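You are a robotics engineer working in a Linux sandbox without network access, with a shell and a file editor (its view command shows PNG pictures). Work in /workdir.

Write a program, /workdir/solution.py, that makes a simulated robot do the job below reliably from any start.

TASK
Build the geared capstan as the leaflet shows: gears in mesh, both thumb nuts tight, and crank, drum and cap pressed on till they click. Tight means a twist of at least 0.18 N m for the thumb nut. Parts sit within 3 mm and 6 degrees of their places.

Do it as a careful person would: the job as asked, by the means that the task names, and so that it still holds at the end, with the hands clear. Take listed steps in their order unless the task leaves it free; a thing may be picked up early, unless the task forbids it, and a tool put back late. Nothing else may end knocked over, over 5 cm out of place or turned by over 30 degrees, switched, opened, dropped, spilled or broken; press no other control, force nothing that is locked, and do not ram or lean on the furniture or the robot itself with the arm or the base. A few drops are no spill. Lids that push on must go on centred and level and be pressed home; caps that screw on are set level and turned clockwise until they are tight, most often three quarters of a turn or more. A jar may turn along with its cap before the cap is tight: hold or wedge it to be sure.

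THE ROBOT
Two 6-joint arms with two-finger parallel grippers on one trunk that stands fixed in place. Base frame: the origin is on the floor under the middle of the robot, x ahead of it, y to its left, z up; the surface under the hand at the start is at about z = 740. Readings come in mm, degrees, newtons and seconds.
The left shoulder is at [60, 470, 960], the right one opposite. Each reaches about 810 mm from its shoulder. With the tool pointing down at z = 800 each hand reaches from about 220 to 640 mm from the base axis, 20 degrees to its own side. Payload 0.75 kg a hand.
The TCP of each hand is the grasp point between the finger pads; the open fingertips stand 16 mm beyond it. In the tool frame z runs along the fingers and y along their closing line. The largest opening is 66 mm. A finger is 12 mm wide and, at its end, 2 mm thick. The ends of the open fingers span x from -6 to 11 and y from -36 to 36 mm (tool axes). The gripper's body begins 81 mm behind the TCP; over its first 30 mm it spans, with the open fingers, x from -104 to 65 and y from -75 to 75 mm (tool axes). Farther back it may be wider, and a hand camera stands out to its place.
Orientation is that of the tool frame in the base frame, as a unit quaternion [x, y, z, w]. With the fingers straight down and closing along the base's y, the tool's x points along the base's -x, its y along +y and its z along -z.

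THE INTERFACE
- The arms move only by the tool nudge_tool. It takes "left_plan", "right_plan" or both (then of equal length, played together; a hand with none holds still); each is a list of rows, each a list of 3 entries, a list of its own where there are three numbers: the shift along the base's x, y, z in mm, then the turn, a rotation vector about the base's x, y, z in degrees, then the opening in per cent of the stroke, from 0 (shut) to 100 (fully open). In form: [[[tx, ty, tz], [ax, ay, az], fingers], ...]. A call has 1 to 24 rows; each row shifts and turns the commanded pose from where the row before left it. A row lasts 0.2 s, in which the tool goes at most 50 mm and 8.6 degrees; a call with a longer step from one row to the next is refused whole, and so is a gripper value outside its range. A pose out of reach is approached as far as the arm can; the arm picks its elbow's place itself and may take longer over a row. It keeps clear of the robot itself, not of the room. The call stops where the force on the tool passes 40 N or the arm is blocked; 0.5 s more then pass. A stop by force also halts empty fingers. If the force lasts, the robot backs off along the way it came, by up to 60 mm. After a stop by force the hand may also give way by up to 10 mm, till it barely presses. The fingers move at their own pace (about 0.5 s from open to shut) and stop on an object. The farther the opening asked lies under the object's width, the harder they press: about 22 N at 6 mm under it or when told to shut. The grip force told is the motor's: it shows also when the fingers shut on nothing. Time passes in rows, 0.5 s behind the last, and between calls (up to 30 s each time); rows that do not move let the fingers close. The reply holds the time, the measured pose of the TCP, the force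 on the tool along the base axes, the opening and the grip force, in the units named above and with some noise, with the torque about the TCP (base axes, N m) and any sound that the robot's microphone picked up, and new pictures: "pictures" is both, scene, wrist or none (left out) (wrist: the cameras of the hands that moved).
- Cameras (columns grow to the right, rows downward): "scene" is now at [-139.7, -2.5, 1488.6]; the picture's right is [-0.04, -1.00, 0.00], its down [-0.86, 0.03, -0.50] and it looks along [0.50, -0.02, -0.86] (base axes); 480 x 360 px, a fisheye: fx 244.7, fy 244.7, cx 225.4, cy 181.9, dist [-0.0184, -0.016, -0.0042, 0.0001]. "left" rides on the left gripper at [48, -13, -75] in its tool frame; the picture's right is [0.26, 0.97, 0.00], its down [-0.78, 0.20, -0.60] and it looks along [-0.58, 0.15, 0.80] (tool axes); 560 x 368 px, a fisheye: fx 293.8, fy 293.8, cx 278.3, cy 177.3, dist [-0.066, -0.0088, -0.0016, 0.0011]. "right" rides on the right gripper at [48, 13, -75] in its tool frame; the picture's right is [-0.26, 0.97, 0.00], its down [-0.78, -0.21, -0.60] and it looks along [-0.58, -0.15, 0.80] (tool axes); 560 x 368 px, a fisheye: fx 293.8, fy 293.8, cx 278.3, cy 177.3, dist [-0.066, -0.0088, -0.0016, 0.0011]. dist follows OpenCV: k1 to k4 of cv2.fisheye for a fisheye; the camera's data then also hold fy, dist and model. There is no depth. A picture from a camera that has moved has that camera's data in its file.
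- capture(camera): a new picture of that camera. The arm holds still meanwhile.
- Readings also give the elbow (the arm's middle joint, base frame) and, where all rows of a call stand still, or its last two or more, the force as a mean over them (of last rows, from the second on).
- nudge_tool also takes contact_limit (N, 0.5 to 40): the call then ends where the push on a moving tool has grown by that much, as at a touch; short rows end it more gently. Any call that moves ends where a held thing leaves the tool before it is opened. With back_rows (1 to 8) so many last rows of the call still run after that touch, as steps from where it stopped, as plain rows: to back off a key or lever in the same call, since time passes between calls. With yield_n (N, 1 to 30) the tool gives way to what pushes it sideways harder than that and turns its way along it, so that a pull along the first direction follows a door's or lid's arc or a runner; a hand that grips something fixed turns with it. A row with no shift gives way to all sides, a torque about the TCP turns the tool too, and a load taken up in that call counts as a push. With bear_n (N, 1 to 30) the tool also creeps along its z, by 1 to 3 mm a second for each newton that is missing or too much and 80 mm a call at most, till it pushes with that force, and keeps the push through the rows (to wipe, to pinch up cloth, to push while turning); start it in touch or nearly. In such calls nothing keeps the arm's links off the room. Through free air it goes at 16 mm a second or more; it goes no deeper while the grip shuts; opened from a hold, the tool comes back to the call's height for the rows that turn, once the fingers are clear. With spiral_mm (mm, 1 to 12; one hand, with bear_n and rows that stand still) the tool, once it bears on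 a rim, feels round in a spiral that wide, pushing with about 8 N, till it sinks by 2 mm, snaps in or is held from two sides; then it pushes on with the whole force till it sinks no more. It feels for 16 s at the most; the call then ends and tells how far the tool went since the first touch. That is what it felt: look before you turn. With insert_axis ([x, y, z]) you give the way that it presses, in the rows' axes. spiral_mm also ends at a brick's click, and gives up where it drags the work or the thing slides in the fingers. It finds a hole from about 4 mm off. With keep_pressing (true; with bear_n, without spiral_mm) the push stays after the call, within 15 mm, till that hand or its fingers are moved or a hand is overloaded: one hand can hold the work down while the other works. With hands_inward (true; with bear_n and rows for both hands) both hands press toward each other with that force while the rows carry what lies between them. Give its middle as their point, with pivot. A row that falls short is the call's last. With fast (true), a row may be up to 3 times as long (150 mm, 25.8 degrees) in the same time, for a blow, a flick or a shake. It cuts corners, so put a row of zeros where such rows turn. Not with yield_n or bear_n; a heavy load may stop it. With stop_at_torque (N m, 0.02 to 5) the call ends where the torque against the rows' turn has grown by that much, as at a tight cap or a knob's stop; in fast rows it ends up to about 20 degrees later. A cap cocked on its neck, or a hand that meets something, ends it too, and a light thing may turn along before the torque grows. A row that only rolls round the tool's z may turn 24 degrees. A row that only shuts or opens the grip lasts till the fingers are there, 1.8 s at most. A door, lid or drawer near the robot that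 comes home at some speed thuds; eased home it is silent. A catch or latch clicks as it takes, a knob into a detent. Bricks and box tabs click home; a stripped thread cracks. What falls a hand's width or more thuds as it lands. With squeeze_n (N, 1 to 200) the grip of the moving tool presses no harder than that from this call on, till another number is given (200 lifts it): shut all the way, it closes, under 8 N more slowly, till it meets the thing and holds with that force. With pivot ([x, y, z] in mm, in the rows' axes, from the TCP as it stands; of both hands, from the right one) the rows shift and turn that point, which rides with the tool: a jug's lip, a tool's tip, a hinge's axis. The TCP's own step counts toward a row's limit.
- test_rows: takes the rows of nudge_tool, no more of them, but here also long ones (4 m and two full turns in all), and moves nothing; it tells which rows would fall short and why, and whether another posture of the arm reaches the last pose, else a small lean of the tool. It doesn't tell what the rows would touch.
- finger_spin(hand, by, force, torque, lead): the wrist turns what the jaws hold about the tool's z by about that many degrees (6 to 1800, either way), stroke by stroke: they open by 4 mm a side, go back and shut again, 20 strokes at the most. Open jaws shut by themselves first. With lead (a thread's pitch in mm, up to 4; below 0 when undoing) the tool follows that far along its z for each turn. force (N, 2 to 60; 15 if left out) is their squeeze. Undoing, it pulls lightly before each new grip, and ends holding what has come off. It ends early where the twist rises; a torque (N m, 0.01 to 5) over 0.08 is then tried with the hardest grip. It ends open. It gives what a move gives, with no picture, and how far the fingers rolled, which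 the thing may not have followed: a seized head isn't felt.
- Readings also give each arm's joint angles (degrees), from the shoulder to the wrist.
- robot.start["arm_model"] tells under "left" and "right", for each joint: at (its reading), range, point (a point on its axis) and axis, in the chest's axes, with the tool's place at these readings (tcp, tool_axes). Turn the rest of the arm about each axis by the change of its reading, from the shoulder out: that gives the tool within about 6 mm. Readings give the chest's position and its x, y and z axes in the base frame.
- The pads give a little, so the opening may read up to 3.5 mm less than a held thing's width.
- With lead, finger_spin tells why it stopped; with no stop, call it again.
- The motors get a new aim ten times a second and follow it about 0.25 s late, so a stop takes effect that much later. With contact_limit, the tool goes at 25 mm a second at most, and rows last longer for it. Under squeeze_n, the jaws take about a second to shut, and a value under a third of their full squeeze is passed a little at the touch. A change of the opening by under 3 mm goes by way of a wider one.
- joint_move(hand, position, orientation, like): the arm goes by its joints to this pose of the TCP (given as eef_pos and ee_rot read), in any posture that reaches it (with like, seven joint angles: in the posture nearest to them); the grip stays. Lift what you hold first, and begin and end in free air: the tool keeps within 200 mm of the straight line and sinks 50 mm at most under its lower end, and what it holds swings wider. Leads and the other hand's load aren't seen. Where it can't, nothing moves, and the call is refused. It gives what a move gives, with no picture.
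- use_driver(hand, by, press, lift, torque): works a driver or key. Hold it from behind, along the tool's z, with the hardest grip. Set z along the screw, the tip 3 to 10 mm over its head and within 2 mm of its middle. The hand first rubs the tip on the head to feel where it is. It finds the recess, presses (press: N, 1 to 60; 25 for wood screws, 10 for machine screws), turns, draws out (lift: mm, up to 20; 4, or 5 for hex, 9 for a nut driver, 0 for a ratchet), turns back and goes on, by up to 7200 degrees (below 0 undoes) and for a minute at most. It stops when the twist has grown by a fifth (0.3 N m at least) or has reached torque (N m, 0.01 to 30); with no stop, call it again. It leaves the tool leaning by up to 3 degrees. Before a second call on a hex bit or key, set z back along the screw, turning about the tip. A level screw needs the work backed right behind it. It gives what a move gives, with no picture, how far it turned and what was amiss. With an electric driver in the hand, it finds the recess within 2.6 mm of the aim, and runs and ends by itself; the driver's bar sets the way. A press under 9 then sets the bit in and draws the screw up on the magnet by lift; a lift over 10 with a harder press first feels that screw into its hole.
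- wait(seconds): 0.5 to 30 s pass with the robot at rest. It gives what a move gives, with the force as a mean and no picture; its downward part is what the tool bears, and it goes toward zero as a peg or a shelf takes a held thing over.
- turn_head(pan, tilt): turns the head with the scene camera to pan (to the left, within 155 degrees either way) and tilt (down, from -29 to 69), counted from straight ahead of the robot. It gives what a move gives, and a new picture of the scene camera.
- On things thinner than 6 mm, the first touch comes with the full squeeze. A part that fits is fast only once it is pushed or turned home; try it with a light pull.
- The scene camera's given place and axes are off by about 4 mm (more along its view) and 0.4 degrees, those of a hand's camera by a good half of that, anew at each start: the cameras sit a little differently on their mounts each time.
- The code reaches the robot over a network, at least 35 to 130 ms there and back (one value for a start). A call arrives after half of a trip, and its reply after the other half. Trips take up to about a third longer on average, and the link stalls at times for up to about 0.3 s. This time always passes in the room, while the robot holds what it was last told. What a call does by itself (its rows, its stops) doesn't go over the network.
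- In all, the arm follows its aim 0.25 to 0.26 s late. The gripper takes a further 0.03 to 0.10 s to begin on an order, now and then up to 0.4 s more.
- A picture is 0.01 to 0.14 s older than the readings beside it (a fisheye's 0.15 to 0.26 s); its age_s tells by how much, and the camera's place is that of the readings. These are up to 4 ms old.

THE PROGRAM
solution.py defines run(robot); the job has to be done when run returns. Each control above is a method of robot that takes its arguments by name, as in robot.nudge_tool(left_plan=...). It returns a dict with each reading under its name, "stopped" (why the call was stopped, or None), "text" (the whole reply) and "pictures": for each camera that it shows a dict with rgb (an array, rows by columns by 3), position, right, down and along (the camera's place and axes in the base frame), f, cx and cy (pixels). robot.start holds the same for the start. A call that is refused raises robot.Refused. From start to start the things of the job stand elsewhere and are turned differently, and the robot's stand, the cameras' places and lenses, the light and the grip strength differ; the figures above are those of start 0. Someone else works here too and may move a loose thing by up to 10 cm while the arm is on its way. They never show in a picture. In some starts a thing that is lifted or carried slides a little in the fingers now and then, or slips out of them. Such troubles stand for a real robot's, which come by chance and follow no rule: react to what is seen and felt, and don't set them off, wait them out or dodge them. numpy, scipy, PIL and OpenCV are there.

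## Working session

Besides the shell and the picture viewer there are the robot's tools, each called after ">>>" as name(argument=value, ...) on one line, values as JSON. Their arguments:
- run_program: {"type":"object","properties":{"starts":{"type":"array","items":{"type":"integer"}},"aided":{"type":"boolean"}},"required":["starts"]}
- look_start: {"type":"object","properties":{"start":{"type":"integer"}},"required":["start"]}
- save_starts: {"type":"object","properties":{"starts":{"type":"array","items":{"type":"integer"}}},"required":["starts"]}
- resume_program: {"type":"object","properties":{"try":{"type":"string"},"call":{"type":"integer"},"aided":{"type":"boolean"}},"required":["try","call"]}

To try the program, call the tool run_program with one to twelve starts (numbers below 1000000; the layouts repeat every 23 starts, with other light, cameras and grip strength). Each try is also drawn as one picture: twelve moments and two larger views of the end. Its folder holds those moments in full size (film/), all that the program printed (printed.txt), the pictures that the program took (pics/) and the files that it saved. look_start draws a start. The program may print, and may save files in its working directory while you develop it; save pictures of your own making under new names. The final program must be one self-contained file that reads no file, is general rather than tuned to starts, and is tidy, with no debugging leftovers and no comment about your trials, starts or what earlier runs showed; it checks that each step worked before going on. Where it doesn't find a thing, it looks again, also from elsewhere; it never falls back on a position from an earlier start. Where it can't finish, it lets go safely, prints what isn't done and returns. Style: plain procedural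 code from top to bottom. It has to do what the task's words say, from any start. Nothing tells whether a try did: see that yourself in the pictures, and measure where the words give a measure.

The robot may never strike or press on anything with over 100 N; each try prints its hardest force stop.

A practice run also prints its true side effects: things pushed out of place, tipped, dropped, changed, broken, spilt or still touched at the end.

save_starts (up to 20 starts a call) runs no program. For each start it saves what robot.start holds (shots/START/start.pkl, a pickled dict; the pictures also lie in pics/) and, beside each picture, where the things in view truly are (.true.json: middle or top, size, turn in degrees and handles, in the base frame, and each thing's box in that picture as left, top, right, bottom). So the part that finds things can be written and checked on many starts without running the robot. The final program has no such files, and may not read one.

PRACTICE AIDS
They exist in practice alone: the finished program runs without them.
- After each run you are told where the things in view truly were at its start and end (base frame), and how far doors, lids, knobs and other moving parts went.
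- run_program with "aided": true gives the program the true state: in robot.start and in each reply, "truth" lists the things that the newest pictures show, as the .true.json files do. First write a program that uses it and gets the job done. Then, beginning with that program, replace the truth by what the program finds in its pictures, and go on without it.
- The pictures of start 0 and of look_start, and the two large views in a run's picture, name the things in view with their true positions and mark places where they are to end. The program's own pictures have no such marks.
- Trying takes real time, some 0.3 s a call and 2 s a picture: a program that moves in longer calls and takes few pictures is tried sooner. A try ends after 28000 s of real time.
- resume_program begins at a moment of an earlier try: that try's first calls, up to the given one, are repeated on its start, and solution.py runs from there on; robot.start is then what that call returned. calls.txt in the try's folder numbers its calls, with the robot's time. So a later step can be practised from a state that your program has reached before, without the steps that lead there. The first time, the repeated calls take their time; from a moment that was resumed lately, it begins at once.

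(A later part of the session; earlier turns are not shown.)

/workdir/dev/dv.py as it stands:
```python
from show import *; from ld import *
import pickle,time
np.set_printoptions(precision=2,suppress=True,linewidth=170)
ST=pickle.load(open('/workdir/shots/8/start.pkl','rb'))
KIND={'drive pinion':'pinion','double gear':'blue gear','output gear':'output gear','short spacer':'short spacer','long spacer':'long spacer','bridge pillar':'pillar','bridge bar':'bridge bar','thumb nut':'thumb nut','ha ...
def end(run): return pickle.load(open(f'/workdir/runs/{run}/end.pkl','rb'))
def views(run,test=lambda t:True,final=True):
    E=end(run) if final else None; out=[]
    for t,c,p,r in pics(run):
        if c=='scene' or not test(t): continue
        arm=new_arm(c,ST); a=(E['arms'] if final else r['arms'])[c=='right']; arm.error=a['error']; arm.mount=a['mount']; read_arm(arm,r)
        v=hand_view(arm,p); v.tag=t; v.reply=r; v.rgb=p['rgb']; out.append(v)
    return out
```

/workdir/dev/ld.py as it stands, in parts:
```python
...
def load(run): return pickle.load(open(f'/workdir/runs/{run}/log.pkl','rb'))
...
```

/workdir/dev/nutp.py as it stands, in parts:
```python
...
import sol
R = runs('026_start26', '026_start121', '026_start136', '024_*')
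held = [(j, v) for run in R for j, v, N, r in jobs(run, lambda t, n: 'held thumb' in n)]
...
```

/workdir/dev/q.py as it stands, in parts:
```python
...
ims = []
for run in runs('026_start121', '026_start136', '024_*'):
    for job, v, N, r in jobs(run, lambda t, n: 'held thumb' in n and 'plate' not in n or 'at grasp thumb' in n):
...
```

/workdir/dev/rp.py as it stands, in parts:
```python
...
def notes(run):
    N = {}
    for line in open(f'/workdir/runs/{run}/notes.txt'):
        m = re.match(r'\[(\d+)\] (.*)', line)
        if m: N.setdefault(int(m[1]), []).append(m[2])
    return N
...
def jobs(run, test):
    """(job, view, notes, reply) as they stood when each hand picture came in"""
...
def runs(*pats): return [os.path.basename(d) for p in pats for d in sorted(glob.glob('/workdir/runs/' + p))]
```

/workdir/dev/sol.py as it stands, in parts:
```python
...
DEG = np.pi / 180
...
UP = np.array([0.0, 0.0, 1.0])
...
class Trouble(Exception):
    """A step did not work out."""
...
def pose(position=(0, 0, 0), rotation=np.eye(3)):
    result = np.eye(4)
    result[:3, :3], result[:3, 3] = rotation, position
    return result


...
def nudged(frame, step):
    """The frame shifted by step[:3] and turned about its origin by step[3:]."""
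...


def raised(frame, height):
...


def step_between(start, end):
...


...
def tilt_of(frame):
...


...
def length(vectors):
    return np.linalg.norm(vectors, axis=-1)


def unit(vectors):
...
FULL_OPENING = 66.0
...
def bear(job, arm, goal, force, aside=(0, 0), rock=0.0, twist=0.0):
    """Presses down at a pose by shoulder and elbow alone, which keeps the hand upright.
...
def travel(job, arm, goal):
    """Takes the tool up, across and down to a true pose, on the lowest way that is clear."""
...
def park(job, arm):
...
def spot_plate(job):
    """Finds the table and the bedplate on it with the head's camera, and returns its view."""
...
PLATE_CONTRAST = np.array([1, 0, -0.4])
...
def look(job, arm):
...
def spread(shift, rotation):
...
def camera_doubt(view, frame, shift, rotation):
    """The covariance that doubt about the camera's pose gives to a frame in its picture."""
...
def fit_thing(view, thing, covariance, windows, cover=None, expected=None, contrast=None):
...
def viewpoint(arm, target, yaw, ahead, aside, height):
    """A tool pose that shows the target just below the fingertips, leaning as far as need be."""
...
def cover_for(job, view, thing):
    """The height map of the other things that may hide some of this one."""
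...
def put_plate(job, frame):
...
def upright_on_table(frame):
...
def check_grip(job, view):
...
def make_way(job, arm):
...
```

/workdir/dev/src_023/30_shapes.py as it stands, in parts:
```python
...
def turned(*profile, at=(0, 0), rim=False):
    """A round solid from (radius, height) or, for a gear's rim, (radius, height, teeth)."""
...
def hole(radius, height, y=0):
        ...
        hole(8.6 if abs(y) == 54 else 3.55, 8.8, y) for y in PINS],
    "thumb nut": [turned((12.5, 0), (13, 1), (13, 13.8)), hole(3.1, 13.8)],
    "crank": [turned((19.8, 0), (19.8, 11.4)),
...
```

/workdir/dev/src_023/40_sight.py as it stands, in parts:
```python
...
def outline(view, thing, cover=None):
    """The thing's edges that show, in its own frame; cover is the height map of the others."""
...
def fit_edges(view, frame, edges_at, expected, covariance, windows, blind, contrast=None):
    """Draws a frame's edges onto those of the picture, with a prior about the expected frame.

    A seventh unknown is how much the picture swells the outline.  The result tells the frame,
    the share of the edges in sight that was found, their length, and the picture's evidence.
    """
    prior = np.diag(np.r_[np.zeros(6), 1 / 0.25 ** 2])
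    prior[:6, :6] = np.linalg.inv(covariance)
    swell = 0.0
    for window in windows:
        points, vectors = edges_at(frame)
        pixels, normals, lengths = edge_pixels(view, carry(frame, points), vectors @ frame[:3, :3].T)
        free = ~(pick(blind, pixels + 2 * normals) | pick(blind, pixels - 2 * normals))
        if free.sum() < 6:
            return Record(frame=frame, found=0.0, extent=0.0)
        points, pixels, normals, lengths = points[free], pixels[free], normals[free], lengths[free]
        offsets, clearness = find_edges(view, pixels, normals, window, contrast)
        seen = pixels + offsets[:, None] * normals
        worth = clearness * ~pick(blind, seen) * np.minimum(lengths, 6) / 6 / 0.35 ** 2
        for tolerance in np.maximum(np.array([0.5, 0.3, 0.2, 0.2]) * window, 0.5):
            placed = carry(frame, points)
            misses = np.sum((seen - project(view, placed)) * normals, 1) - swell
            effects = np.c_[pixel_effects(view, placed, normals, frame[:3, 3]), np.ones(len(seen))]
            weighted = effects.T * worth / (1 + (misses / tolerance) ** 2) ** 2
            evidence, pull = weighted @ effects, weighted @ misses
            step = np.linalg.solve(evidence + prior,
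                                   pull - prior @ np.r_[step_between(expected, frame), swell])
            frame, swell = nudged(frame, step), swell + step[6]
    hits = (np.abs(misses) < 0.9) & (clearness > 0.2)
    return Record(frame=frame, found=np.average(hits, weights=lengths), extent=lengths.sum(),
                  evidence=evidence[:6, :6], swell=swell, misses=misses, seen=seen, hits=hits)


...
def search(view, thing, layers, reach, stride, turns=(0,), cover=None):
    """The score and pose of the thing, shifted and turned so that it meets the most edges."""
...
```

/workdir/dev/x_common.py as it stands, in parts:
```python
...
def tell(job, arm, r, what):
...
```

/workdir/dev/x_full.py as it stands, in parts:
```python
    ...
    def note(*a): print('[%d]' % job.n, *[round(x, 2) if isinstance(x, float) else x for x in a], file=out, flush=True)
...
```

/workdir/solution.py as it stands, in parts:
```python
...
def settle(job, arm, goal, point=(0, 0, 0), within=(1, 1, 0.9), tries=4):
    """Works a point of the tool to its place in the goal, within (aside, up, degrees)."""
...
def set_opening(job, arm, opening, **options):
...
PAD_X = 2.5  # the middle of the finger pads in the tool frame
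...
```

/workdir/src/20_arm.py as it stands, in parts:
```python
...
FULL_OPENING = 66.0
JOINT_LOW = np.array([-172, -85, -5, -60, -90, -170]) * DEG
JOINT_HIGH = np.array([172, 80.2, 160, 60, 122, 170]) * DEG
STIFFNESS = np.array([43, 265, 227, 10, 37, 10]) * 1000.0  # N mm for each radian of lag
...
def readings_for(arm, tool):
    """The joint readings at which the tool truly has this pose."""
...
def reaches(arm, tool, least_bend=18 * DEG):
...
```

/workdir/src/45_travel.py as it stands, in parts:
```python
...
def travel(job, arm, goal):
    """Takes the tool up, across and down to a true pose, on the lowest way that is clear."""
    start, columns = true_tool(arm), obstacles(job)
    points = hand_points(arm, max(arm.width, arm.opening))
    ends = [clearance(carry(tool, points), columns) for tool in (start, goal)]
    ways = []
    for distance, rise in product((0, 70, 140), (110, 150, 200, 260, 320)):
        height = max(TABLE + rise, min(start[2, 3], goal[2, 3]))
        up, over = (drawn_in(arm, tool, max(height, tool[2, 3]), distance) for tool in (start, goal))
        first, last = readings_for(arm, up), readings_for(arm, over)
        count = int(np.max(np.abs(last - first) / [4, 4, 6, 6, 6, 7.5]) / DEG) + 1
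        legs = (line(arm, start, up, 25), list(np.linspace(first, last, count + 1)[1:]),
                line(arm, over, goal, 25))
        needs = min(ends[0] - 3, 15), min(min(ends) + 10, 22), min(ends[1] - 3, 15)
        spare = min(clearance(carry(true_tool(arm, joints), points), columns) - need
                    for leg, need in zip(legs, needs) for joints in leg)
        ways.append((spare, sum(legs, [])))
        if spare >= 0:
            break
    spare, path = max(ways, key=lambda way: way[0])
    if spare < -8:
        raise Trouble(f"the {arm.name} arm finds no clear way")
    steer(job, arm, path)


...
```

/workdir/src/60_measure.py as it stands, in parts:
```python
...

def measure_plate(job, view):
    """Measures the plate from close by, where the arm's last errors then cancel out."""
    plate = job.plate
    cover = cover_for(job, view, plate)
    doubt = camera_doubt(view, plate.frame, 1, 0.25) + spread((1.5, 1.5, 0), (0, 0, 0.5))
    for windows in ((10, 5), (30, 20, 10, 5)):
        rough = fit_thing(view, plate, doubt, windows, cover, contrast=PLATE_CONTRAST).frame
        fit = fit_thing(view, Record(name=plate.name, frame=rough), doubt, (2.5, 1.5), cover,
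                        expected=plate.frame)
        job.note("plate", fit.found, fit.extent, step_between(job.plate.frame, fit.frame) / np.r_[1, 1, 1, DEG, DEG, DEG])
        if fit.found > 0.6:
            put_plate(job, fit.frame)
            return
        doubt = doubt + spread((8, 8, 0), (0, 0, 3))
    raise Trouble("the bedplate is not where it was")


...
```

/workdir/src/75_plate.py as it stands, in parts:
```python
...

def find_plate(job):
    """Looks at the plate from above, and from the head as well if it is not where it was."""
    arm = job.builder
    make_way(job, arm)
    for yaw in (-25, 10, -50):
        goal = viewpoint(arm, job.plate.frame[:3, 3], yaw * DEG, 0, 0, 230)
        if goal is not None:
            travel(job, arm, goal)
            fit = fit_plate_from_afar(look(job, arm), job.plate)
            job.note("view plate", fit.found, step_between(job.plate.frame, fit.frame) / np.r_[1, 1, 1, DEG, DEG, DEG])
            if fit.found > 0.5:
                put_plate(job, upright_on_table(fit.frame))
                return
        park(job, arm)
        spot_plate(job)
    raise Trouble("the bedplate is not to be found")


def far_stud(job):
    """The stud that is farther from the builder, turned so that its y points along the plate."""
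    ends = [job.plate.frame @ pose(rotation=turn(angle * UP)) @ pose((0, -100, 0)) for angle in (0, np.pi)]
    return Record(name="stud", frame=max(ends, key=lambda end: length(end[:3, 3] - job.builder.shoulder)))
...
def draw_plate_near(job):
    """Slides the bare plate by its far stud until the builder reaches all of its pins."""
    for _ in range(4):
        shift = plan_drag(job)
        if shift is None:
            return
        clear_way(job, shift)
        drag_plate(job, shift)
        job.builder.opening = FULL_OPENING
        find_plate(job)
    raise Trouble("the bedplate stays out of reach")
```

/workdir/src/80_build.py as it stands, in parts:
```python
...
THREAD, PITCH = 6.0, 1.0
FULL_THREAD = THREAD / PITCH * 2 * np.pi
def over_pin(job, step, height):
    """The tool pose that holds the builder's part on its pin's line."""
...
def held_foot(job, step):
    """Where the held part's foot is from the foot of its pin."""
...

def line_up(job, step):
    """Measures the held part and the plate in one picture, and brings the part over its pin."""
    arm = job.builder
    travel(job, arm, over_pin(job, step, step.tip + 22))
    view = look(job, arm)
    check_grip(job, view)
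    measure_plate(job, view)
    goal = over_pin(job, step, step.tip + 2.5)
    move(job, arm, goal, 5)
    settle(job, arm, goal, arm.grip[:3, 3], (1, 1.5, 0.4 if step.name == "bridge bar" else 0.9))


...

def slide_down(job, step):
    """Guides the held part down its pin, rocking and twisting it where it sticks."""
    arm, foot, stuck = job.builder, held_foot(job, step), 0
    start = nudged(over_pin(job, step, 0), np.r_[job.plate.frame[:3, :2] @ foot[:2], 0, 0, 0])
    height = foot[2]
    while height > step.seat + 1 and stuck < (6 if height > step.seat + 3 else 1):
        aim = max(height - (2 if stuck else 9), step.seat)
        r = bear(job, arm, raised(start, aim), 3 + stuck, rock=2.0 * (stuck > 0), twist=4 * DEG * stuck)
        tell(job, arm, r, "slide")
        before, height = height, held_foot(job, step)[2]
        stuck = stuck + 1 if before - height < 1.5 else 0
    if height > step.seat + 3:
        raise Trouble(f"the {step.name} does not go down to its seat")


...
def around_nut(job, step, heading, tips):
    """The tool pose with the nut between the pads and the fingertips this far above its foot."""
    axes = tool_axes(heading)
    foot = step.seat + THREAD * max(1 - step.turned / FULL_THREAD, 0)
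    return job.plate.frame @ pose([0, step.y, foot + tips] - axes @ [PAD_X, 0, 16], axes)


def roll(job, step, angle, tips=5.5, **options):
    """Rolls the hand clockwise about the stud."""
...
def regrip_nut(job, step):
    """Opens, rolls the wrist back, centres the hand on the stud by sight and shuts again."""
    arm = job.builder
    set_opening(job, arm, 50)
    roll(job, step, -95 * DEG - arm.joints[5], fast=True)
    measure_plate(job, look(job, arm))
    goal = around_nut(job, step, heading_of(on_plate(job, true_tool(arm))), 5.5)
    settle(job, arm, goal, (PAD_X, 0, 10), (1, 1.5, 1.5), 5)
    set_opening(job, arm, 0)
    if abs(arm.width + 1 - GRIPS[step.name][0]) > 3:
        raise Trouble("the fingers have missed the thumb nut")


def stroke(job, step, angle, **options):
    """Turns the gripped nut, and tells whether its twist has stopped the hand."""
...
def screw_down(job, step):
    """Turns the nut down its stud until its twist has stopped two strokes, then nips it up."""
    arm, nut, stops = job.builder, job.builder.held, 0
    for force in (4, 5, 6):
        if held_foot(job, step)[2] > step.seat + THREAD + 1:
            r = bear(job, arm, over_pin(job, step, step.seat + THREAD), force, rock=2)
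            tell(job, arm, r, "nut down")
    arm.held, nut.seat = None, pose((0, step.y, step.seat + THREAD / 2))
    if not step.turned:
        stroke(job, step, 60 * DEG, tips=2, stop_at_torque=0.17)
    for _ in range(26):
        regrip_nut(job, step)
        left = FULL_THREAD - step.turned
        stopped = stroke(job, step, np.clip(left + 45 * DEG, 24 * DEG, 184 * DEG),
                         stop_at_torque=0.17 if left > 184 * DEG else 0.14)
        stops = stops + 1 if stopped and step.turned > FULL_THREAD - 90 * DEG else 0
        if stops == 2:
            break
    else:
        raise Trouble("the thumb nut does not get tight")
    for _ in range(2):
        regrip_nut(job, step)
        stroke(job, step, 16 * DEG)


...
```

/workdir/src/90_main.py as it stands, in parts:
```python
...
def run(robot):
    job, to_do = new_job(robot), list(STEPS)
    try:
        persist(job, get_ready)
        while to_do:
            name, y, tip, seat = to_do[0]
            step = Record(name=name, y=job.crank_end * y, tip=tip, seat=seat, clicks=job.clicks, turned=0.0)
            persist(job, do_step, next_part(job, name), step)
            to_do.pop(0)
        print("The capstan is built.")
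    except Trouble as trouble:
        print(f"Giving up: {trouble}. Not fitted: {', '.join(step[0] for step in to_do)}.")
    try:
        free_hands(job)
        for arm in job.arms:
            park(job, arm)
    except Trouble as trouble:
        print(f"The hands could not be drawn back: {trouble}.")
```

View /workdir/dev/v.png

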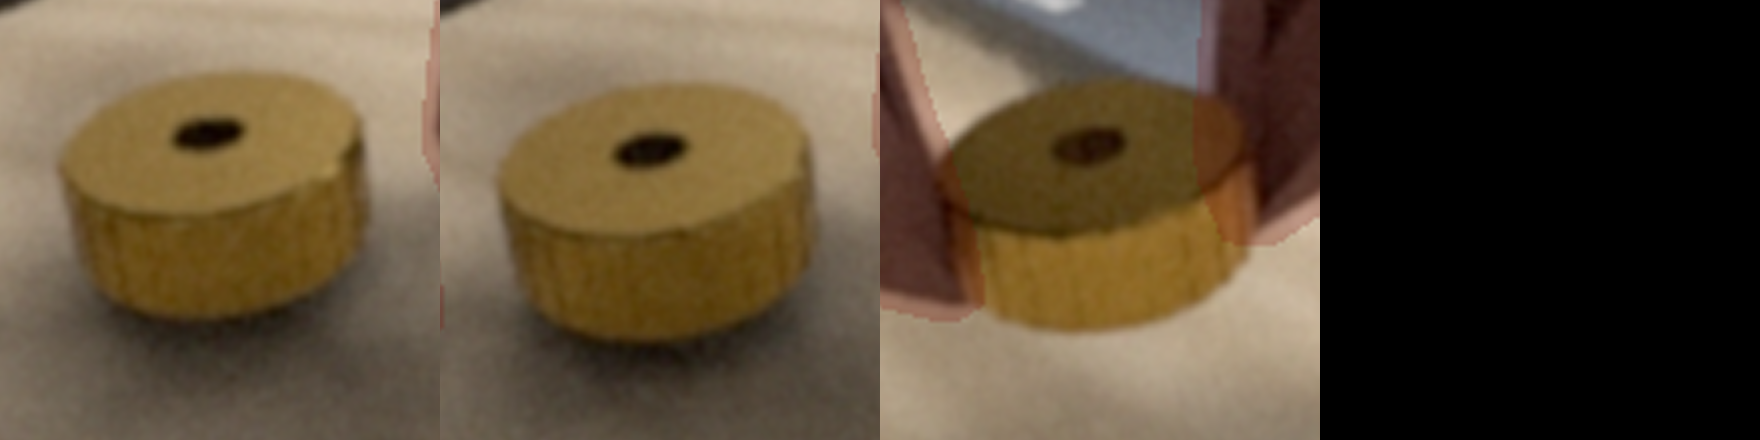

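```bash
cd /workdir; python3 - <<'E'
import re
def sub(path, old, new, count=1):
    s = open(path).read(); assert s.count(old) >= 1, (path, old); open(path, 'w').write(s.replace(old, new, count))
sub('src/30_shapes.py', 'turned((12.5, 0), (13, 1), (13, 13.8)), hole(3.1, 13.8)', 'turned((9.3, 0), (12.9, 3.6), (12.9, 13.8)), hole(2.95, 13.8)')
sub('src/20_arm.py', '''JOINT_LOW = np.array([-172, -85, -5, -60, -90, -170]) * DEG
''', '''# The wrist's pitch is kept well off zero, where its other two joints would flip over.
JOINT_LOW = np.array([-172, -85, -5, -60, 14, -170]) * DEG
''')
sub('src/45_travel.py', '''        first, last = readings_for(arm, up), readings_for(arm, over)
''', '''        if not (reaches(arm, up) and reaches(arm, over)):
            continue
        first, last = readings_for(arm, up), readings_for(arm, over)
''')
sub('src/45_travel.py', "    ways = []\n", "    ways = [(-np.inf, None)]\n")
sub('src/40_sight.py', '''    A seventh unknown is how much the picture swells the outline.  The result tells the frame,
    the share of the edges in sight that was found, their length, and the picture's evidence.
''', '''    A seventh unknown is how much the picture swells the outline.  The result tells the frame,
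    the share of the edges in sight that was found (also in the worse of the frame's two level
    directions), their length, and the picture's evidence.
''')
sub('src/40_sight.py', 'return Record(frame=frame, found=0.0, extent=0.0)', 'return Record(frame=frame, found=0.0, least_found=0.0, extent=0.0)')
sub('src/40_sight.py', '''    return Record(frame=frame, found=np.average(hits, weights=lengths), extent=lengths.sum(),
                  evidence=evidence[:6, :6], swell=swell, misses=misses, seen=seen, hits=hits)
''', '''    facing = lengths[:, None] * unit(effects[:, :3] @ frame[:3, :2]) ** 2
    return Record(frame=frame, found=np.average(hits, weights=lengths), extent=lengths.sum(),
                  least_found=np.min(hits @ facing / (facing.sum(axis=0) + 5)),
                  evidence=evidence[:6, :6], swell=swell, facing=facing.sum(axis=0))
''')
E
dev/build.sh; cd dev; cat > pl.py <<'E'
from rp import *
import sys
def fit_plate(job, view, slack):
    plate = job.plate; cover = cover_for(job, view, plate)
    doubt = camera_doubt(view, plate.frame, 1, 0.25) + spread((slack, slack, 0), (0, 0, slack / 3))
    rough = fit_thing(view, plate, doubt, (30, 20, 10, 5) if slack > 5 else (10, 5), cover, contrast=PLATE_CONTRAST).frame
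    return fit_thing(view, Record(name=plate.name, frame=rough), doubt, (2.5, 1.5), cover, expected=plate.frame)
rng = np.random.default_rng(0); good = {}; bad = []
for run in runs('026_start26', '026_start121', '026_start136'):
    k = 0
    for job, v, N, r in jobs(run, lambda t, n: re.search(r'(^|; )plate', n)):
        k += 1
        if v.tag == 'thumb nut' and k % 3: continue
        f = fit_plate(job, v, 1.5); good.setdefault(v.tag + ('H' if v.arm.held else ''), []).append((f.found, f.least_found, f.facing.min()))
        ref = f.frame
        for s in (5, 10, 25):
            put_plate(job, ref @ pose((rng.normal() * 1, s * rng.choice((-1, 1)), 0)))
            g = fit_plate(job, v, 1.5); e = length(step_between(ref, g.frame)[:2])
            if e > 1: bad.append((s, round(e, 1), round(g.found, 2), round(g.least_found, 2), v.tag, v.n))
for k, g in good.items(): print(k, len(g), 'min', np.min(g, 0), 'med', np.median(g, 0))
print(len(bad), sorted(bad, key=lambda b: -b[3])[:25])
E
python3 pl.py | sed 's/np.float64//g'
```

```text
ready 3 min [  0.87   0.79 400.61] med [  0.89   0.83 402.16]
short spacerH 3 min [ 0.89  0.77 98.36] med [ 0.89  0.78 98.86]
short spacer 3 min [  0.87   0.78 156.03] med [  0.88   0.82 164.92]
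long spacerH 3 min [ 0.92  0.74 50.75] med [ 0.93  0.75 51.39]
long spacer 3 min [  0.89   0.86 134.06] med [  0.9    0.87 139.18]
pinionH 3 min [ 0.96  0.85 54.66] med [ 0.96  0.92 57.96]
pinion 3 min [  0.91   0.85 126.22] med [  0.91   0.86 128.78]
blue gearH 3 min [ 0.95  0.93 74.43] med [ 0.96  0.94 79.41]
blue gear 3 min [  0.9    0.88 130.07] med [  0.91   0.89 132.31]
yellow gearH 3 min [ 0.93  0.79 88.77] med [ 0.94  0.81 91.3 ]
yellow gear 3 min [  0.93   0.86 140.62] med [  0.94   0.86 140.9 ]
output gearH 3 min [ 0.94  0.62 17.75] med [ 0.97  0.72 18.98]
output gear 3 min [ 0.93  0.91 99.83] med [  0.98   0.92 105.97]
pillarH 6 min [  0.91   0.77 120.24] med [  0.97   0.94 145.18]
pillar 6 min [ 0.82  0.7  59.4 ] med [  0.92   0.88 145.58]
bridge barH 3 min [1.   0.46 4.2 ] med [1.   0.62 8.2 ]
bridge bar 3 min [ 0.92  0.82 51.53] med [ 0.94  0.92 57.05]
thumb nut 36 min [ 0.98  0.86 50.93] med [ 1.    0.93 72.12]
crankH 3 min [ 0.97  0.89 54.32] med [ 0.98  0.91 54.84]
crank 3 min [ 0.98  0.85 53.45] med [ 1.    0.92 55.4 ]
drumH 3 min [1. 0. 0.] med [1. 0. 0.]
drum 3 min [ 0.98  0.88 43.17] med [ 0.98  0.89 45.13]
capH 3 min [1. 0. 0.] med [1. 0. 0.]
cap 3 min [ 0.98  0.82 34.13] med [ 0.99  0.86 39.39]
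226 [(10, (1.6), (0.96), (0.92), 'bridge bar', 354), (5, (1.3), (1.0), (0.91), 'crank', 673), (10, (1.3), (0.97), (0.89), 'crank', 675), (10, (1.3), (0.95), (0.86), 'bridge bar', 343), (10, (2.9), (0.97), (0.85), 'crank', 666), (10, (1.5), (0.93), (0.82), 'bridge bar', 350), (10, (2.9), (0.97), (0.82), 'crank', 766), (10, (2.4), (0.86), (0.82), 'pillar', 282), (10, (1.2), (0.89), (0.8), 'blue gear', 169), (10, (1.3), (0.93), (0.8), 'blue gear', 177), (10, (1.8), (0.94), (0.78), 'pinion', 148), (10, (2.4), (0.83), (0.78), 'pillar', 276), (5, (1.1), (0.85), (0.78), 'blue gear', 188), (10, (1.0), (0.92), (0.76), 'yellow gear', 202), (10, (1.4), (0.95), (0.76), 'pinion', 144), (10, (3.2), (0.86), (0.75), 'pinion', 154), (10, (1.4), (0.91), (0.75), 'blue gear', 167), (10, (1.6), (0.89), (0.74), 'pinion', 153), (10, (1.0), (0.82), (0.73), 'blue gear', 178), (10, (2.0), (0.97), (0.73), 'crank', 683), (10, (1.2), (0.87), (0.71), 'pinion', 157), (10, (2.0), (0.96), (0.69), 'crank', 773), (10, (2.0), (0.89), (0.68), 'pinion', 141), (5, (1.7), (1.0), (0.63), 'bridge bar', 331), (5, (1.1), (1.0), (0.62), 'bridge bar', 338)]
```

```bash
cd /workdir; cat > dev/ed.py <<'E'
def sub(path, old, new, count=1):
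    path = '/workdir/src/' + path
    s = open(path).read(); assert s.count(old) >= 1, (path, old); open(path, 'w').write(s.replace(old, new, count))
def func(path, name, new):
    """replaces a top-level function (or removes it if new is empty)"""
    import re
    path = '/workdir/src/' + path
    s = open(path).read()
    m = re.search(r'^def %s\(.*?(?=^\n\n\S|\Z)' % name, s, re.S | re.M); assert m, name
    open(path, 'w').write(s[:m.start()] + new.lstrip('\n') + s[m.end():] if new else s[:m.start()] + s[m.end() + 2:])
E
cd dev; python3 - <<'E'
from ed import *
sub('40_sight.py', "evidence=evidence[:6, :6], swell=swell, facing=facing.sum(axis=0))", "evidence=evidence[:6, :6])")
func('60_measure.py', 'measure_plate', '''
def fit_plate(job, view, slack):
    """Fits the plate, which may have slid by about so many mm, around what is built on it."""
    plate = job.plate
    cover = cover_for(job, view, plate)
    doubt = camera_doubt(view, plate.frame, 1, 0.25) + spread((slack, slack, 0), (0, 0, slack / 3))
    windows = (30, 20, 10, 5) if slack > 5 else (10, 5)
    rough = fit_thing(view, plate, doubt, windows, cover, contrast=PLATE_CONTRAST).frame
    fit = fit_thing(view, Record(name=plate.name, frame=rough), doubt, (2.5, 1.5), cover, plate.frame)
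    job.note("plate", fit.found, fit.least_found, fit.extent, step_between(job.plate.frame, fit.frame) / np.r_[1, 1, 1, DEG, DEG, DEG])
    return fit


def measure_plate(job, view):
    """Measures the plate from close by, where the arm's last errors then cancel out."""
    fit = fit_plate(job, view, 1.5)
    if fit.found < 0.6:
        raise Trouble("the bedplate is not where it was")
    put_plate(job, fit.frame)
''')
func('75_plate.py', 'find_plate', '''
def find_plate(job):
    """Looks at the plate from above, and from the head as well if it is not where it was."""
    arm = job.builder
    make_way(job, arm)
    arm.opening = FULL_OPENING
    for yaw in (30, 0, -50):
        goal = viewpoint(arm, job.plate.frame[:3, 3], yaw * DEG, 0, 0, 230)
        if goal is not None:
            travel(job, arm, goal)
            view, before = look(job, arm), job.plate.frame
            for slack in (2, 10, 4):
                fit = fit_plate(job, view, slack)
                put_plate(job, upright_on_table(fit.frame))
                if fit.least_found > 0.65 and slack < 5:
                    return
            put_plate(job, before)
        park(job, arm)
        spot_plate(job)
    raise Trouble("the bedplate is not to be found")
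''')
sub('75_plate.py', "        job.builder.opening = FULL_OPENING\n        find_plate(job)", "        find_plate(job)")
sub('80_build.py', '''    arm, nut, stops = job.builder, job.builder.held, 0
    for force in (4, 5, 6):
        if held_foot(job, step)[2] > step.seat + THREAD + 1:
            r = bear(job, arm, over_pin(job, step, step.seat + THREAD), force, rock=2)
            tell(job, arm, r, "nut down")
    arm.held, nut.seat = None, pose((0, step.y, step.seat + THREAD / 2))
    if not step.turned:
''', '''    arm, nut, stops = job.builder, job.builder.held, 0
    if not step.turned:
        slide_down(job, step, step.seat + THREAD)
        check_over_plate(job)
        job.note("nut on", held_foot(job, step), tilt_of(nut.frame) / DEG)
        if length(held_foot(job, step) - (step.seat + THREAD) * UP) > 3.5:
            raise Trouble("the thumb nut is not on its stud")
    arm.held, nut.seat = None, pose((0, step.y, step.seat + THREAD / 2))
    if not step.turned:
''')
sub('80_build.py', '''def line_up(job, step):
    """Measures the held part and the plate in one picture, and brings the part over its pin."""
    arm = job.builder
    travel(job, arm, over_pin(job, step, step.tip + 22))
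    view = look(job, arm)
    check_grip(job, view)
    measure_plate(job, view)
''', '''def check_over_plate(job):
    """Measures the held part and the plate in one picture."""
    view = look(job, job.builder)
    check_grip(job, view)
    measure_plate(job, view)


def line_up(job, step):
    """Brings the held part just over its pin."""
    arm = job.builder
    travel(job, arm, over_pin(job, step, step.tip + 22))
    check_over_plate(job)
''')
func('80_build.py', 'slide_down', '''
def slide_down(job, step, seat):
    """Guides the held part down its pin, rocking and twisting it where it sticks."""
    arm, foot, stuck = job.builder, held_foot(job, step), 0
    start = nudged(over_pin(job, step, 0), np.r_[job.plate.frame[:3, :2] @ foot[:2], 0, 0, 0])
    height = foot[2]
    while height > seat + 1 and stuck < (6 if height > seat + 3 else 1):
        aim = max(height - (2 if stuck else 9), seat)
        r = bear(job, arm, raised(start, aim), 3 + stuck, rock=2.0 * (stuck > 0), twist=4 * DEG * stuck)
        tell(job, arm, r, "slide")
        before, height = height, held_foot(job, step)[2]
        stuck = stuck + 1 if before - height < 1.5 else 0
    if height > seat + 3:
        raise Trouble(f"the {step.name} does not go down to its seat")
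''')
sub('80_build.py', "        slide_down(job, step)\n    part.seat", "        slide_down(job, step, step.seat)\n    part.seat")
E
cd ..; dev/build.sh; sed -n '/^def screw_down/,/^def look_at_pin/p' src/80_build.py; cd dev; python3 moved.py 026_start26 026_start121 026_start136 023_start26
```

```text
def screw_down(job, step):
    """Turns the nut down its stud until its twist has stopped two strokes, then nips it up."""
    arm, nut, stops = job.builder, job.builder.held, 0
    if not step.turned:
        slide_down(job, step, step.seat + THREAD)
        check_over_plate(job)
        job.note("nut on", held_foot(job, step), tilt_of(nut.frame) / DEG)
        if length(held_foot(job, step) - (step.seat + THREAD) * UP) > 3.5:
            raise Trouble("the thumb nut is not on its stud")
    arm.held, nut.seat = None, pose((0, step.y, step.seat + THREAD / 2))
    if not step.turned:
        stroke(job, step, 60 * DEG, tips=2, stop_at_torque=0.17)
    for _ in range(26):
        regrip_nut(job, step)
        left = FULL_THREAD - step.turned
        stopped = stroke(job, step, np.clip(left + 45 * DEG, 24 * DEG, 184 * DEG),
                         stop_at_torque=0.17 if left > 184 * DEG else 0.14)
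        stops = stops + 1 if stopped and step.turned > FULL_THREAD - 90 * DEG else 0
        if stops == 2:
            break
    else:
        raise Trouble("the thumb nut does not get tight")
    for _ in range(2):
        regrip_nut(job, step)
        stroke(job, step, 16 * DEG)


def look_at_pin(job, part, step):
026_start26
   67 -> 68 ready capstan bedplate [445. 100. 775.] [431. 112. 775.] 18 tilt 0 hand 101 100
   70 -> 71 ready capstan bedplate [430. 115. 775.] [435. 120. 775.] 7 tilt 0 hand 101 101
   217 -> 218 output gear output gear [515. -72. 755.] [ 496. -108.  756.] 41 tilt 0 hand 73 63
   218 -> 219 output gear output gear [ 496. -108.  756.] [ 471. -153.  755.] 51 tilt 0 hand 63 101
   583 -> 747 crank bridge pillar [425.  25. 769.] [406.  29. 769.] 19 tilt 0 hand 84 121
   583 -> 747 crank long spacer [429.  70. 763.] [414.  74. 763.] 16 tilt 0 hand 101 151
   288 -> 747 crank short spacer [434. 105. 757.] [420. 110. 757.] 15 tilt 0 hand 155 180
026_start121
   74 -> 75 ready capstan bedplate [545. 200. 775.] [529. 206. 775.] 17 tilt 0 hand 105 105
   523 -> 658 crank long spacer [524. 162. 763.] [514. 163. 763.] 10 tilt 0 hand 257 153
   503 -> 671 crank short spacer [528. 198. 757.] [521. 199. 757.] 7 tilt 0 hand 406 180
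026_start136
   72 -> 73 ready capstan bedplate [495. 150. 775.] [480. 163. 775.] 20 tilt 0 hand 103 102
   77 -> 78 ready capstan bedplate [481. 168. 775.] [493. 187. 775.] 22 tilt 0 hand 102 102
023_start26
   67 -> 68 ready capstan bedplate [445. 100. 775.] [430. 113. 775.] 20 tilt 0 hand 101 101
   70 -> 71 ready capstan bedplate [429. 115. 775.] [436. 121. 775.] 9 tilt 0 hand 101 100
   411 -> 412 thumb nut double gear [439. 144. 762.] [458. 144. 762.] 19 tilt 0 hand 93 89
   411 -> 412 thumb nut double gear [435. 108. 773.] [449. 109. 773.] 14 tilt 0 hand 121 114
   411 -> 412 thumb nut drive pinion [442. 179. 778.] [466. 179. 778.] 24 tilt 0 hand 55 58
   411 -> 412 thumb nut output gear [432.  72. 789.] [441.  74. 789.] 9 tilt 0 hand 153 144
   411 -> 412 thumb nut capstan bedplate [437. 126. 775.] [454. 126. 775.] 17 tilt 0 hand 104 99
   411 -> 412 thumb nut bridge bar [437. 126. 790.] [455. 127. 790.] 18 tilt 0 hand 99 94
   414 -> 415 thumb nut bridge pillar [481. 224. 769.] [487. 223. 769.] 6 tilt 0 hand 57 57
   325 -> 418 thumb nut bridge pillar [428.  25. 769.] [431.  31. 769.] 7 tilt 0 hand 130 216
```

```bash
cd /workdir/dev; python3 - <<'E'
from ed import *
sub('80_build.py', "axes @ [PAD_X, 0, 16], axes)\n\n\ndef roll", "axes @ [step.pad, 0, 16], axes)\n\n\ndef roll")
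sub('80_build.py', '''    """Opens, rolls the wrist back, centres the hand on the stud by sight and shuts again."""
    arm = job.builder
    set_opening(job, arm, 50)
''', '''    """Opens, rolls the wrist back, centres the hand on the stud by sight and shuts again.

    A nut that runs free is taken on the wrist's axis, so that it does not shove the plate about;
    near its seat it is taken in the middle of the pads, so that it does not roll off them.
    """
    arm = job.builder
    step.pad = 0.3 if step.turned < FULL_THREAD - 270 * DEG else PAD_X
    set_opening(job, arm, 50)
''')
sub('80_build.py', "settle(job, arm, goal, (PAD_X, 0, 10), (1, 1.5, 1.5), 5)", "settle(job, arm, goal, (step.pad, 0, 10), (1, 1.5, 1.5), 5)")
sub('90_main.py', "clicks=job.clicks, turned=0.0)", "clicks=job.clicks, turned=0.0, pad=PAD_X)")
E
sed -i 's/clicks=job.clicks, turned=0.0)/clicks=job.clicks, turned=0.0, pad=PAD_X)/' x_full.py
cat > x_tq.py <<'E'
def screw_down(job, step):
    arm, nut = job.builder, job.builder.held
    slide_down(job, step, step.seat + THREAD); check_over_plate(job)
    job.note("nut on", held_foot(job, step), tilt_of(nut.frame) / DEG)
    arm.held, nut.seat = None, pose((0, step.y, step.seat + THREAD / 2))
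    stroke(job, step, 60 * DEG, tips=2, stop_at_torque=0.17)
    while step.turned < FULL_THREAD - 200 * DEG:
        regrip_nut(job, step); stroke(job, step, 184 * DEG)
    set_opening(job, arm, 0, squeeze_n=10)
    for _ in range(12):
        regrip_nut(job, step)
        if stroke(job, step, np.clip(FULL_THREAD - step.turned, 40 * DEG, 184 * DEG), stop_at_torque=0.03) and step.turned > FULL_THREAD - 60 * DEG: break
    for G in (10, 16, 22, 200):
        set_opening(job, arm, 0, squeeze_n=G); job.note('G', G)
        for k in range(2):
            regrip_nut(job, step); job.note('TH plain', job.LOG[-1][1]['left_grip_force']); stroke(job, step, 20 * DEG)
        th = 0.008 * min(G, 33)
        for k in range(8):
            regrip_nut(job, step); job.note('TH', th)
            th = max(th + (0.04 if k < 3 else 0.02) * (1 if stroke(job, step, 24 * DEG, stop_at_torque=th) else -1), 0.02)
E
cd ..; dev/build.sh dev/x_common.py dev/x_full.py dev/x_tq.py; echo "RESUME='/workdir/runs/026_start26/state_552.pkl'; LAST=11" >> solution.py
```

```text
(no output)
```

>>> resume_program(try="026_start26", call=552, aided=true)

```text
start 26: the program ran to its end; ended at 1593 s after 469 calls; force stops 0; side effects: none; picture: runs/027_start26/film.png
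truly, at the start (base frame, mm): drive pinion middle [492.0, 438.0, 766.0], turned -52.0 degrees; double gear middle [561.0, 343.0, 750.0], turned -131.0 degrees; double gear middle [550.0, 38.0, 750.0], turned 50.0 degrees; output gear middle [515.0, -72.0, 755.0], turned 159.0 degrees; short spacer middle [537.0, 186.0, 745.0], turned -104.0 degrees; long spacer middle [440.0, 410.0, 751.0], turned -56.0 degrees; bridge pillar middle [408.0, 351.0, 757.0], turned -139.0 degrees; bridge pillar middle [306.0, 317.0, 757.0], turned -72.0 degrees; bridge bar middle [326.0, 91.0, 744.0], turned 98.0 degrees; thumb nut middle [320.0, -110.0, 747.0], turned -163.0 degrees; thumb nut middle [255.0, 147.0, 747.0], turned 4.0 degrees; hand crank middle [567.0, -214.0, 754.0], turned -72.0 degrees; capstan drum middle [363.0, -284.0, 763.0], turned 4.0 degrees; drum cap middle [423.0, -83.0, 748.0], turned 76.0 degrees; capstan bedplate middle [445.0, 100.0, 775.0], turned -90.0 degrees; launch motor middle [271.0, -360.0, 750.0], turned -96.0 degrees
truly, at the end (base frame, mm): double gear middle [416.0, 147.0, 762.0], turned 102.0 degrees; double gear middle [406.0, 113.0, 773.0], turned -59.0 degrees; output gear middle [396.0, 79.0, 789.0], turned 48.0 degrees; bridge pillar middle [382.0, 35.0, 769.0], turned 120.0 degrees; bridge bar middle [411.0, 131.0, 790.0], turned 73.0 degrees; thumb nut middle [382.0, 35.0, 802.0], turned 120.0 degrees; thumb nut middle [440.0, 226.0, 802.0], turned -12.0 degrees; hand crank middle [567.0, -214.0, 754.0], turned -72.0 degrees; capstan drum middle [363.0, -284.0, 763.0], turned 4.0 degrees; drum cap middle [423.0, -83.0, 748.0], turned 76.0 degrees; steering servo middle [265.0, -450.0, 753.0], turned -82.0 degrees; launch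 motor middle [271.0, -360.0, 750.0], turned -96.0 degrees; trim weight middle [345.0, -465.0, 748.0], turned -95.0 degrees; launch battery middle [345.0, -370.0, 750.0], turned -86.0 degrees; deck bollard middle [440.0, -450.0, 750.0], turned -90.0 degrees; main deck middle [295.0, -635.0, 758.0], turned -88.0 degrees
built
```

```bash
cd /workdir/dev; cat > q.py <<'E'
from rp import *
run = sys.argv[1]; N = notes(run); L = {r['n']: r for t, r in load(run)}; th = ''
for n in sorted(N):
    for s in N[n]:
        if s.startswith(('nut on', 'G ', 'seek', 'slide', 'held')): print(n, s[:80])
        if s.startswith('TH'): th = s[3:]
        if s.startswith('stroke'):
            r = L[n]; T = r['truth']; nut = min((x for x in T if x['name'] == 'thumb nut'), key=lambda x: length(x['centre'] - np.array(r['left_eef_pos'])))
            pl = [x['yaw'] for x in T if x['name'] == 'capstan bedplate']
            print(n, s.split()[1:3], 'th', th, 'FIRED' if r['stopped'] else '     ', 'M', r['left_moment'][2], 'g', r['left_grip_force'], 'w', r['left_width'], 'nut', nut['centre'][:2], nut['yaw'] - (pl[0] if pl else np.nan), pl)
E
sed -i '1i import sys' q.py; python3 q.py 027_start26
```

```text
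566 held thumb nut 0.85 [-0.22 -0.14 -0.77 -0.13 -1.23 -0.56]
582 held thumb nut 0.77 [ 0.31  0.05 -0.01 -0.07  0.33 -0.02]
588 seek t 1020.6 [  -0.59 -100.01   65.96] F [3.4, -4.9, 4.8] M [0.03, 0.08, 0.1] w
589 slide t 1021.7 [  -0.47 -100.46   60.17] F [5.5, -6.9, 6.4] M [0.05, 0.06, -0.1]
590 held thumb nut 0.84 [ 0.22  0.02 -0.14  0.27  1.45 -0.3 ]
590 nut on [-0.35 -0.29 60.41] 1.34
591 ['59.34', '59.34'] th        M 0.16 g 33.1 w 24.3 nut [423.0, 25.0] 197.0 [-95.0]
597 ['243.18', '183.85'] th        M 0.17 g 33.1 w 24.8 nut [421.0, 25.0] 14.0 [-96.0]
607 ['426.84', '183.66'] th        M 0.15 g 32.9 w 24.8 nut [420.0, 25.0] 190.0 [-96.0]
614 ['610.7', '183.86'] th        M 0.14 g 33.1 w 24.7 nut [419.0, 25.0] 5.0 [-96.0]
622 ['794.86', '184.17'] th        M 0.09 g 33.1 w 24.5 nut [418.0, 25.0] 181.0 [-97.0]
628 ['979.01', '184.15'] th        M 0.13 g 33.4 w 24.1 nut [417.0, 26.0] -2.0 [-97.0]
634 ['1163.16', '184.15'] th        M 0.17 g 32.7 w 24.1 nut [418.0, 25.0] 177.0 [-97.0]
639 ['1347.32', '184.16'] th        M 0.16 g 33.3 w 24.5 nut [418.0, 25.0] -5.0 [-97.0]
647 ['1530.54', '183.22'] th        M 0.16 g 33.0 w 24.5 nut [417.0, 25.0] 175.0 [-97.0]
655 ['1714.0', '183.46'] th        M 0.14 g 32.7 w 24.5 nut [416.0, 25.0] -5.0 [-97.0]
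665 ['1897.81', '183.81'] th        M 0.1 g 32.5 w 24.5 nut [415.0, 26.0] 174.0 [-97.0]
673 ['2081.11', '183.29'] th        M 0.1 g 32.7 w 24.5 nut [414.0, 26.0] -7.0 [-98.0]
682 ['2159.75', '78.64'] th        M 0.16 g 7.4 w 24.8 nut [415.0, 26.0] -77.0 [-97.0]
691 ['2199.3', '39.55'] th        M 0.12 g 7.5 w 25.0 nut [413.0, 26.0] 260.0 [-98.0]
698 ['2204.72', '5.42'] th  FIRED M -0.14 g 8.9 w 25.3 nut [413.0, 26.0] 259.0 [-98.0]
699 G 10
709 ['2224.8', '20.08'] th plain 8.7       M 0.16 g 8.7 w 24.8 nut [411.0, 26.0] 254.0 [-99.0]
716 ['2245.02', '20.22'] th plain 8.7       M 0.23 g 6.7 w 25.0 nut [410.0, 27.0] 253.0 [-99.0]
722 ['2269.07', '24.04'] th 0.08       M 0.23 g 7.7 w 25.0 nut [409.0, 27.0] 250.0 [-99.0]
727 ['2293.07', '24.0'] th 0.04       M 0.19 g 8.7 w 25.0 nut [409.0, 27.0] 250.0 [-99.0]
732 ['2317.32', '24.25'] th 0.02       M 0.16 g 8.7 w 24.8 nut [408.0, 27.0] 249.0 [-99.0]
742 ['2319.75', '2.43'] th 0.02 FIRED M -0.17 g 10.4 w 25.3 nut [406.0, 28.0] 249.0 [-100.0]
749 ['2343.78', '24.03'] th 0.04       M 0.13 g 8.2 w 24.8 nut [406.0, 28.0] 249.0 [-100.0]
755 ['2367.93', '24.15'] th 0.02       M 0.13 g 9.4 w 25.0 nut [406.0, 28.0] 247.0 [-100.0]
763 ['2369.56', '1.63'] th 0.02 FIRED M -0.14 g 9.8 w 24.8 nut [406.0, 28.0] 245.0 [-100.0]
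770 ['2378.46', '8.91'] th 0.04 FIRED M -0.14 g 10.8 w 25.2 nut [406.0, 28.0] 244.0 [-100.0]
771 G 16
778 ['2397.91', '19.45'] th plain 14.1       M 0.22 g 15.7 w 25.3 nut [406.0, 28.0] 241.0 [-100.0]
788 ['2416.76', '18.85'] th plain 15.9       M 0.33 g 17.5 w 25.2 nut [406.0, 27.0] 239.0 [-100.0]
795 ['2440.35', '23.59'] th 0.13       M 0.18 g 14.8 w 25.3 nut [406.0, 27.0] 238.0 [-100.0]
802 ['2450.24', '9.88'] th 0.09 FIRED M -0.18 g 13.5 w 24.8 nut [406.0, 27.0] 238.0 [-100.0]
812 ['2458.8', '8.56'] th 0.13 FIRED M -0.18 g 16.3 w 24.7 nut [405.0, 27.0] 238.0 [-100.0]
818 ['2482.38', '23.59'] th 0.17       M 0.21 g 16.4 w 25.2 nut [405.0, 27.0] 237.0 [-100.0]
826 ['2506.17', '23.79'] th 0.15       M 0.22 g 15.0 w 25.2 nut [405.0, 27.0] 237.0 [-100.0]
836 ['2514.32', '8.15'] th 0.13 FIRED M -0.22 g 15.3 w 24.7 nut [403.0, 28.0] 238.0 [-101.0]
843 ['2537.77', '23.45'] th 0.15       M 0.26 g 15.8 w 25.3 nut [403.0, 28.0] 237.0 [-101.0]
850 ['2552.65', '14.88'] th 0.13 FIRED M -0.22 g 16.0 w 25.2 nut [403.0, 28.0] 237.0 [-101.0]
851 G 22
861 ['2572.46', '19.81'] th plain 19.7       M 0.31 g 19.3 w 24.8 nut [403.0, 28.0] 237.0 [-101.0]
869 ['2592.17', '19.71'] th plain 18.8       M 0.31 g 19.0 w 25.2 nut [403.0, 28.0] 237.0 [-101.0]
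879 ['2616.22', '24.04'] th 0.18       M 0.17 g 19.1 w 24.7 nut [403.0, 28.0] 236.0 [-101.0]
887 ['2640.35', '24.13'] th 0.14       M 0.28 g 20.2 w 25.2 nut [403.0, 28.0] 236.0 [-101.0]
895 ['2651.18', '10.84'] th 0.1 FIRED M -0.18 g 18.8 w 24.7 nut [403.0, 28.0] 236.0 [-101.0]
905 ['2664.14', '12.96'] th 0.14 FIRED M -0.12 g 17.9 w 24.7 nut [403.0, 28.0] 236.0 [-101.0]
910 ['2681.61', '17.47'] th 0.16 FIRED M -0.16 g 18.9 w 24.8 nut [400.0, 28.0] 235.0 [-101.0]
920 ['2705.16', '23.55'] th 0.18       M 0.3 g 20.0 w 25.2 nut [397.0, 29.0] 234.0 [-102.0]
926 ['2729.19', '24.03'] th 0.16       M 0.26 g 19.1 w 25.2 nut [396.0, 30.0] 235.0 [-103.0]
932 ['2746.78', '17.59'] th 0.14 FIRED M -0.15 g 18.0 w 24.8 nut [396.0, 30.0] 235.0 [-103.0]
933 G 200
940 ['2765.97', '19.19'] th plain 33.3       M 0.48 g 31.5 w 24.5 nut [395.0, 30.0] 232.0 [-103.0]
949 ['2785.2', '19.23'] th plain 33.1       M 0.54 g 31.7 w 24.5 nut [395.0, 30.0] 231.0 [-103.0]
956 ['2807.14', '21.95'] th 0.26 FIRED M -0.18 g 33.1 w 24.5 nut [393.0, 31.0] 229.0 [-103.0]
966 ['2830.44', '23.3'] th 0.3 FIRED M -0.02 g 33.0 w 24.3 nut [390.0, 32.0] 228.0 [-104.0]
974 ['2853.69', '23.25'] th 0.34       M 0.53 g 33.4 w 24.3 nut [389.0, 32.0] 229.0 [-105.0]
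981 ['2877.28', '23.59'] th 0.3       M 0.47 g 31.5 w 24.5 nut [387.0, 33.0] 228.0 [-105.0]
991 ['2900.88', '23.6'] th 0.28       M 0.55 g 33.4 w 24.5 nut [387.0, 33.0] 227.0 [-105.0]
996 ['2924.49', '23.61'] th 0.26 FIRED M -0.15 g 32.7 w 24.5 nut [387.0, 33.0] 227.0 [-105.0]
1006 ['2947.9', '23.41'] th 0.28       M 0.42 g 33.3 w 24.1 nut [384.0, 34.0] 227.0 [-106.0]
1014 ['2971.3', '23.4'] th 0.26       M 0.39 g 33.3 w 24.5 nut [382.0, 35.0] 227.0 [-107.0]
```

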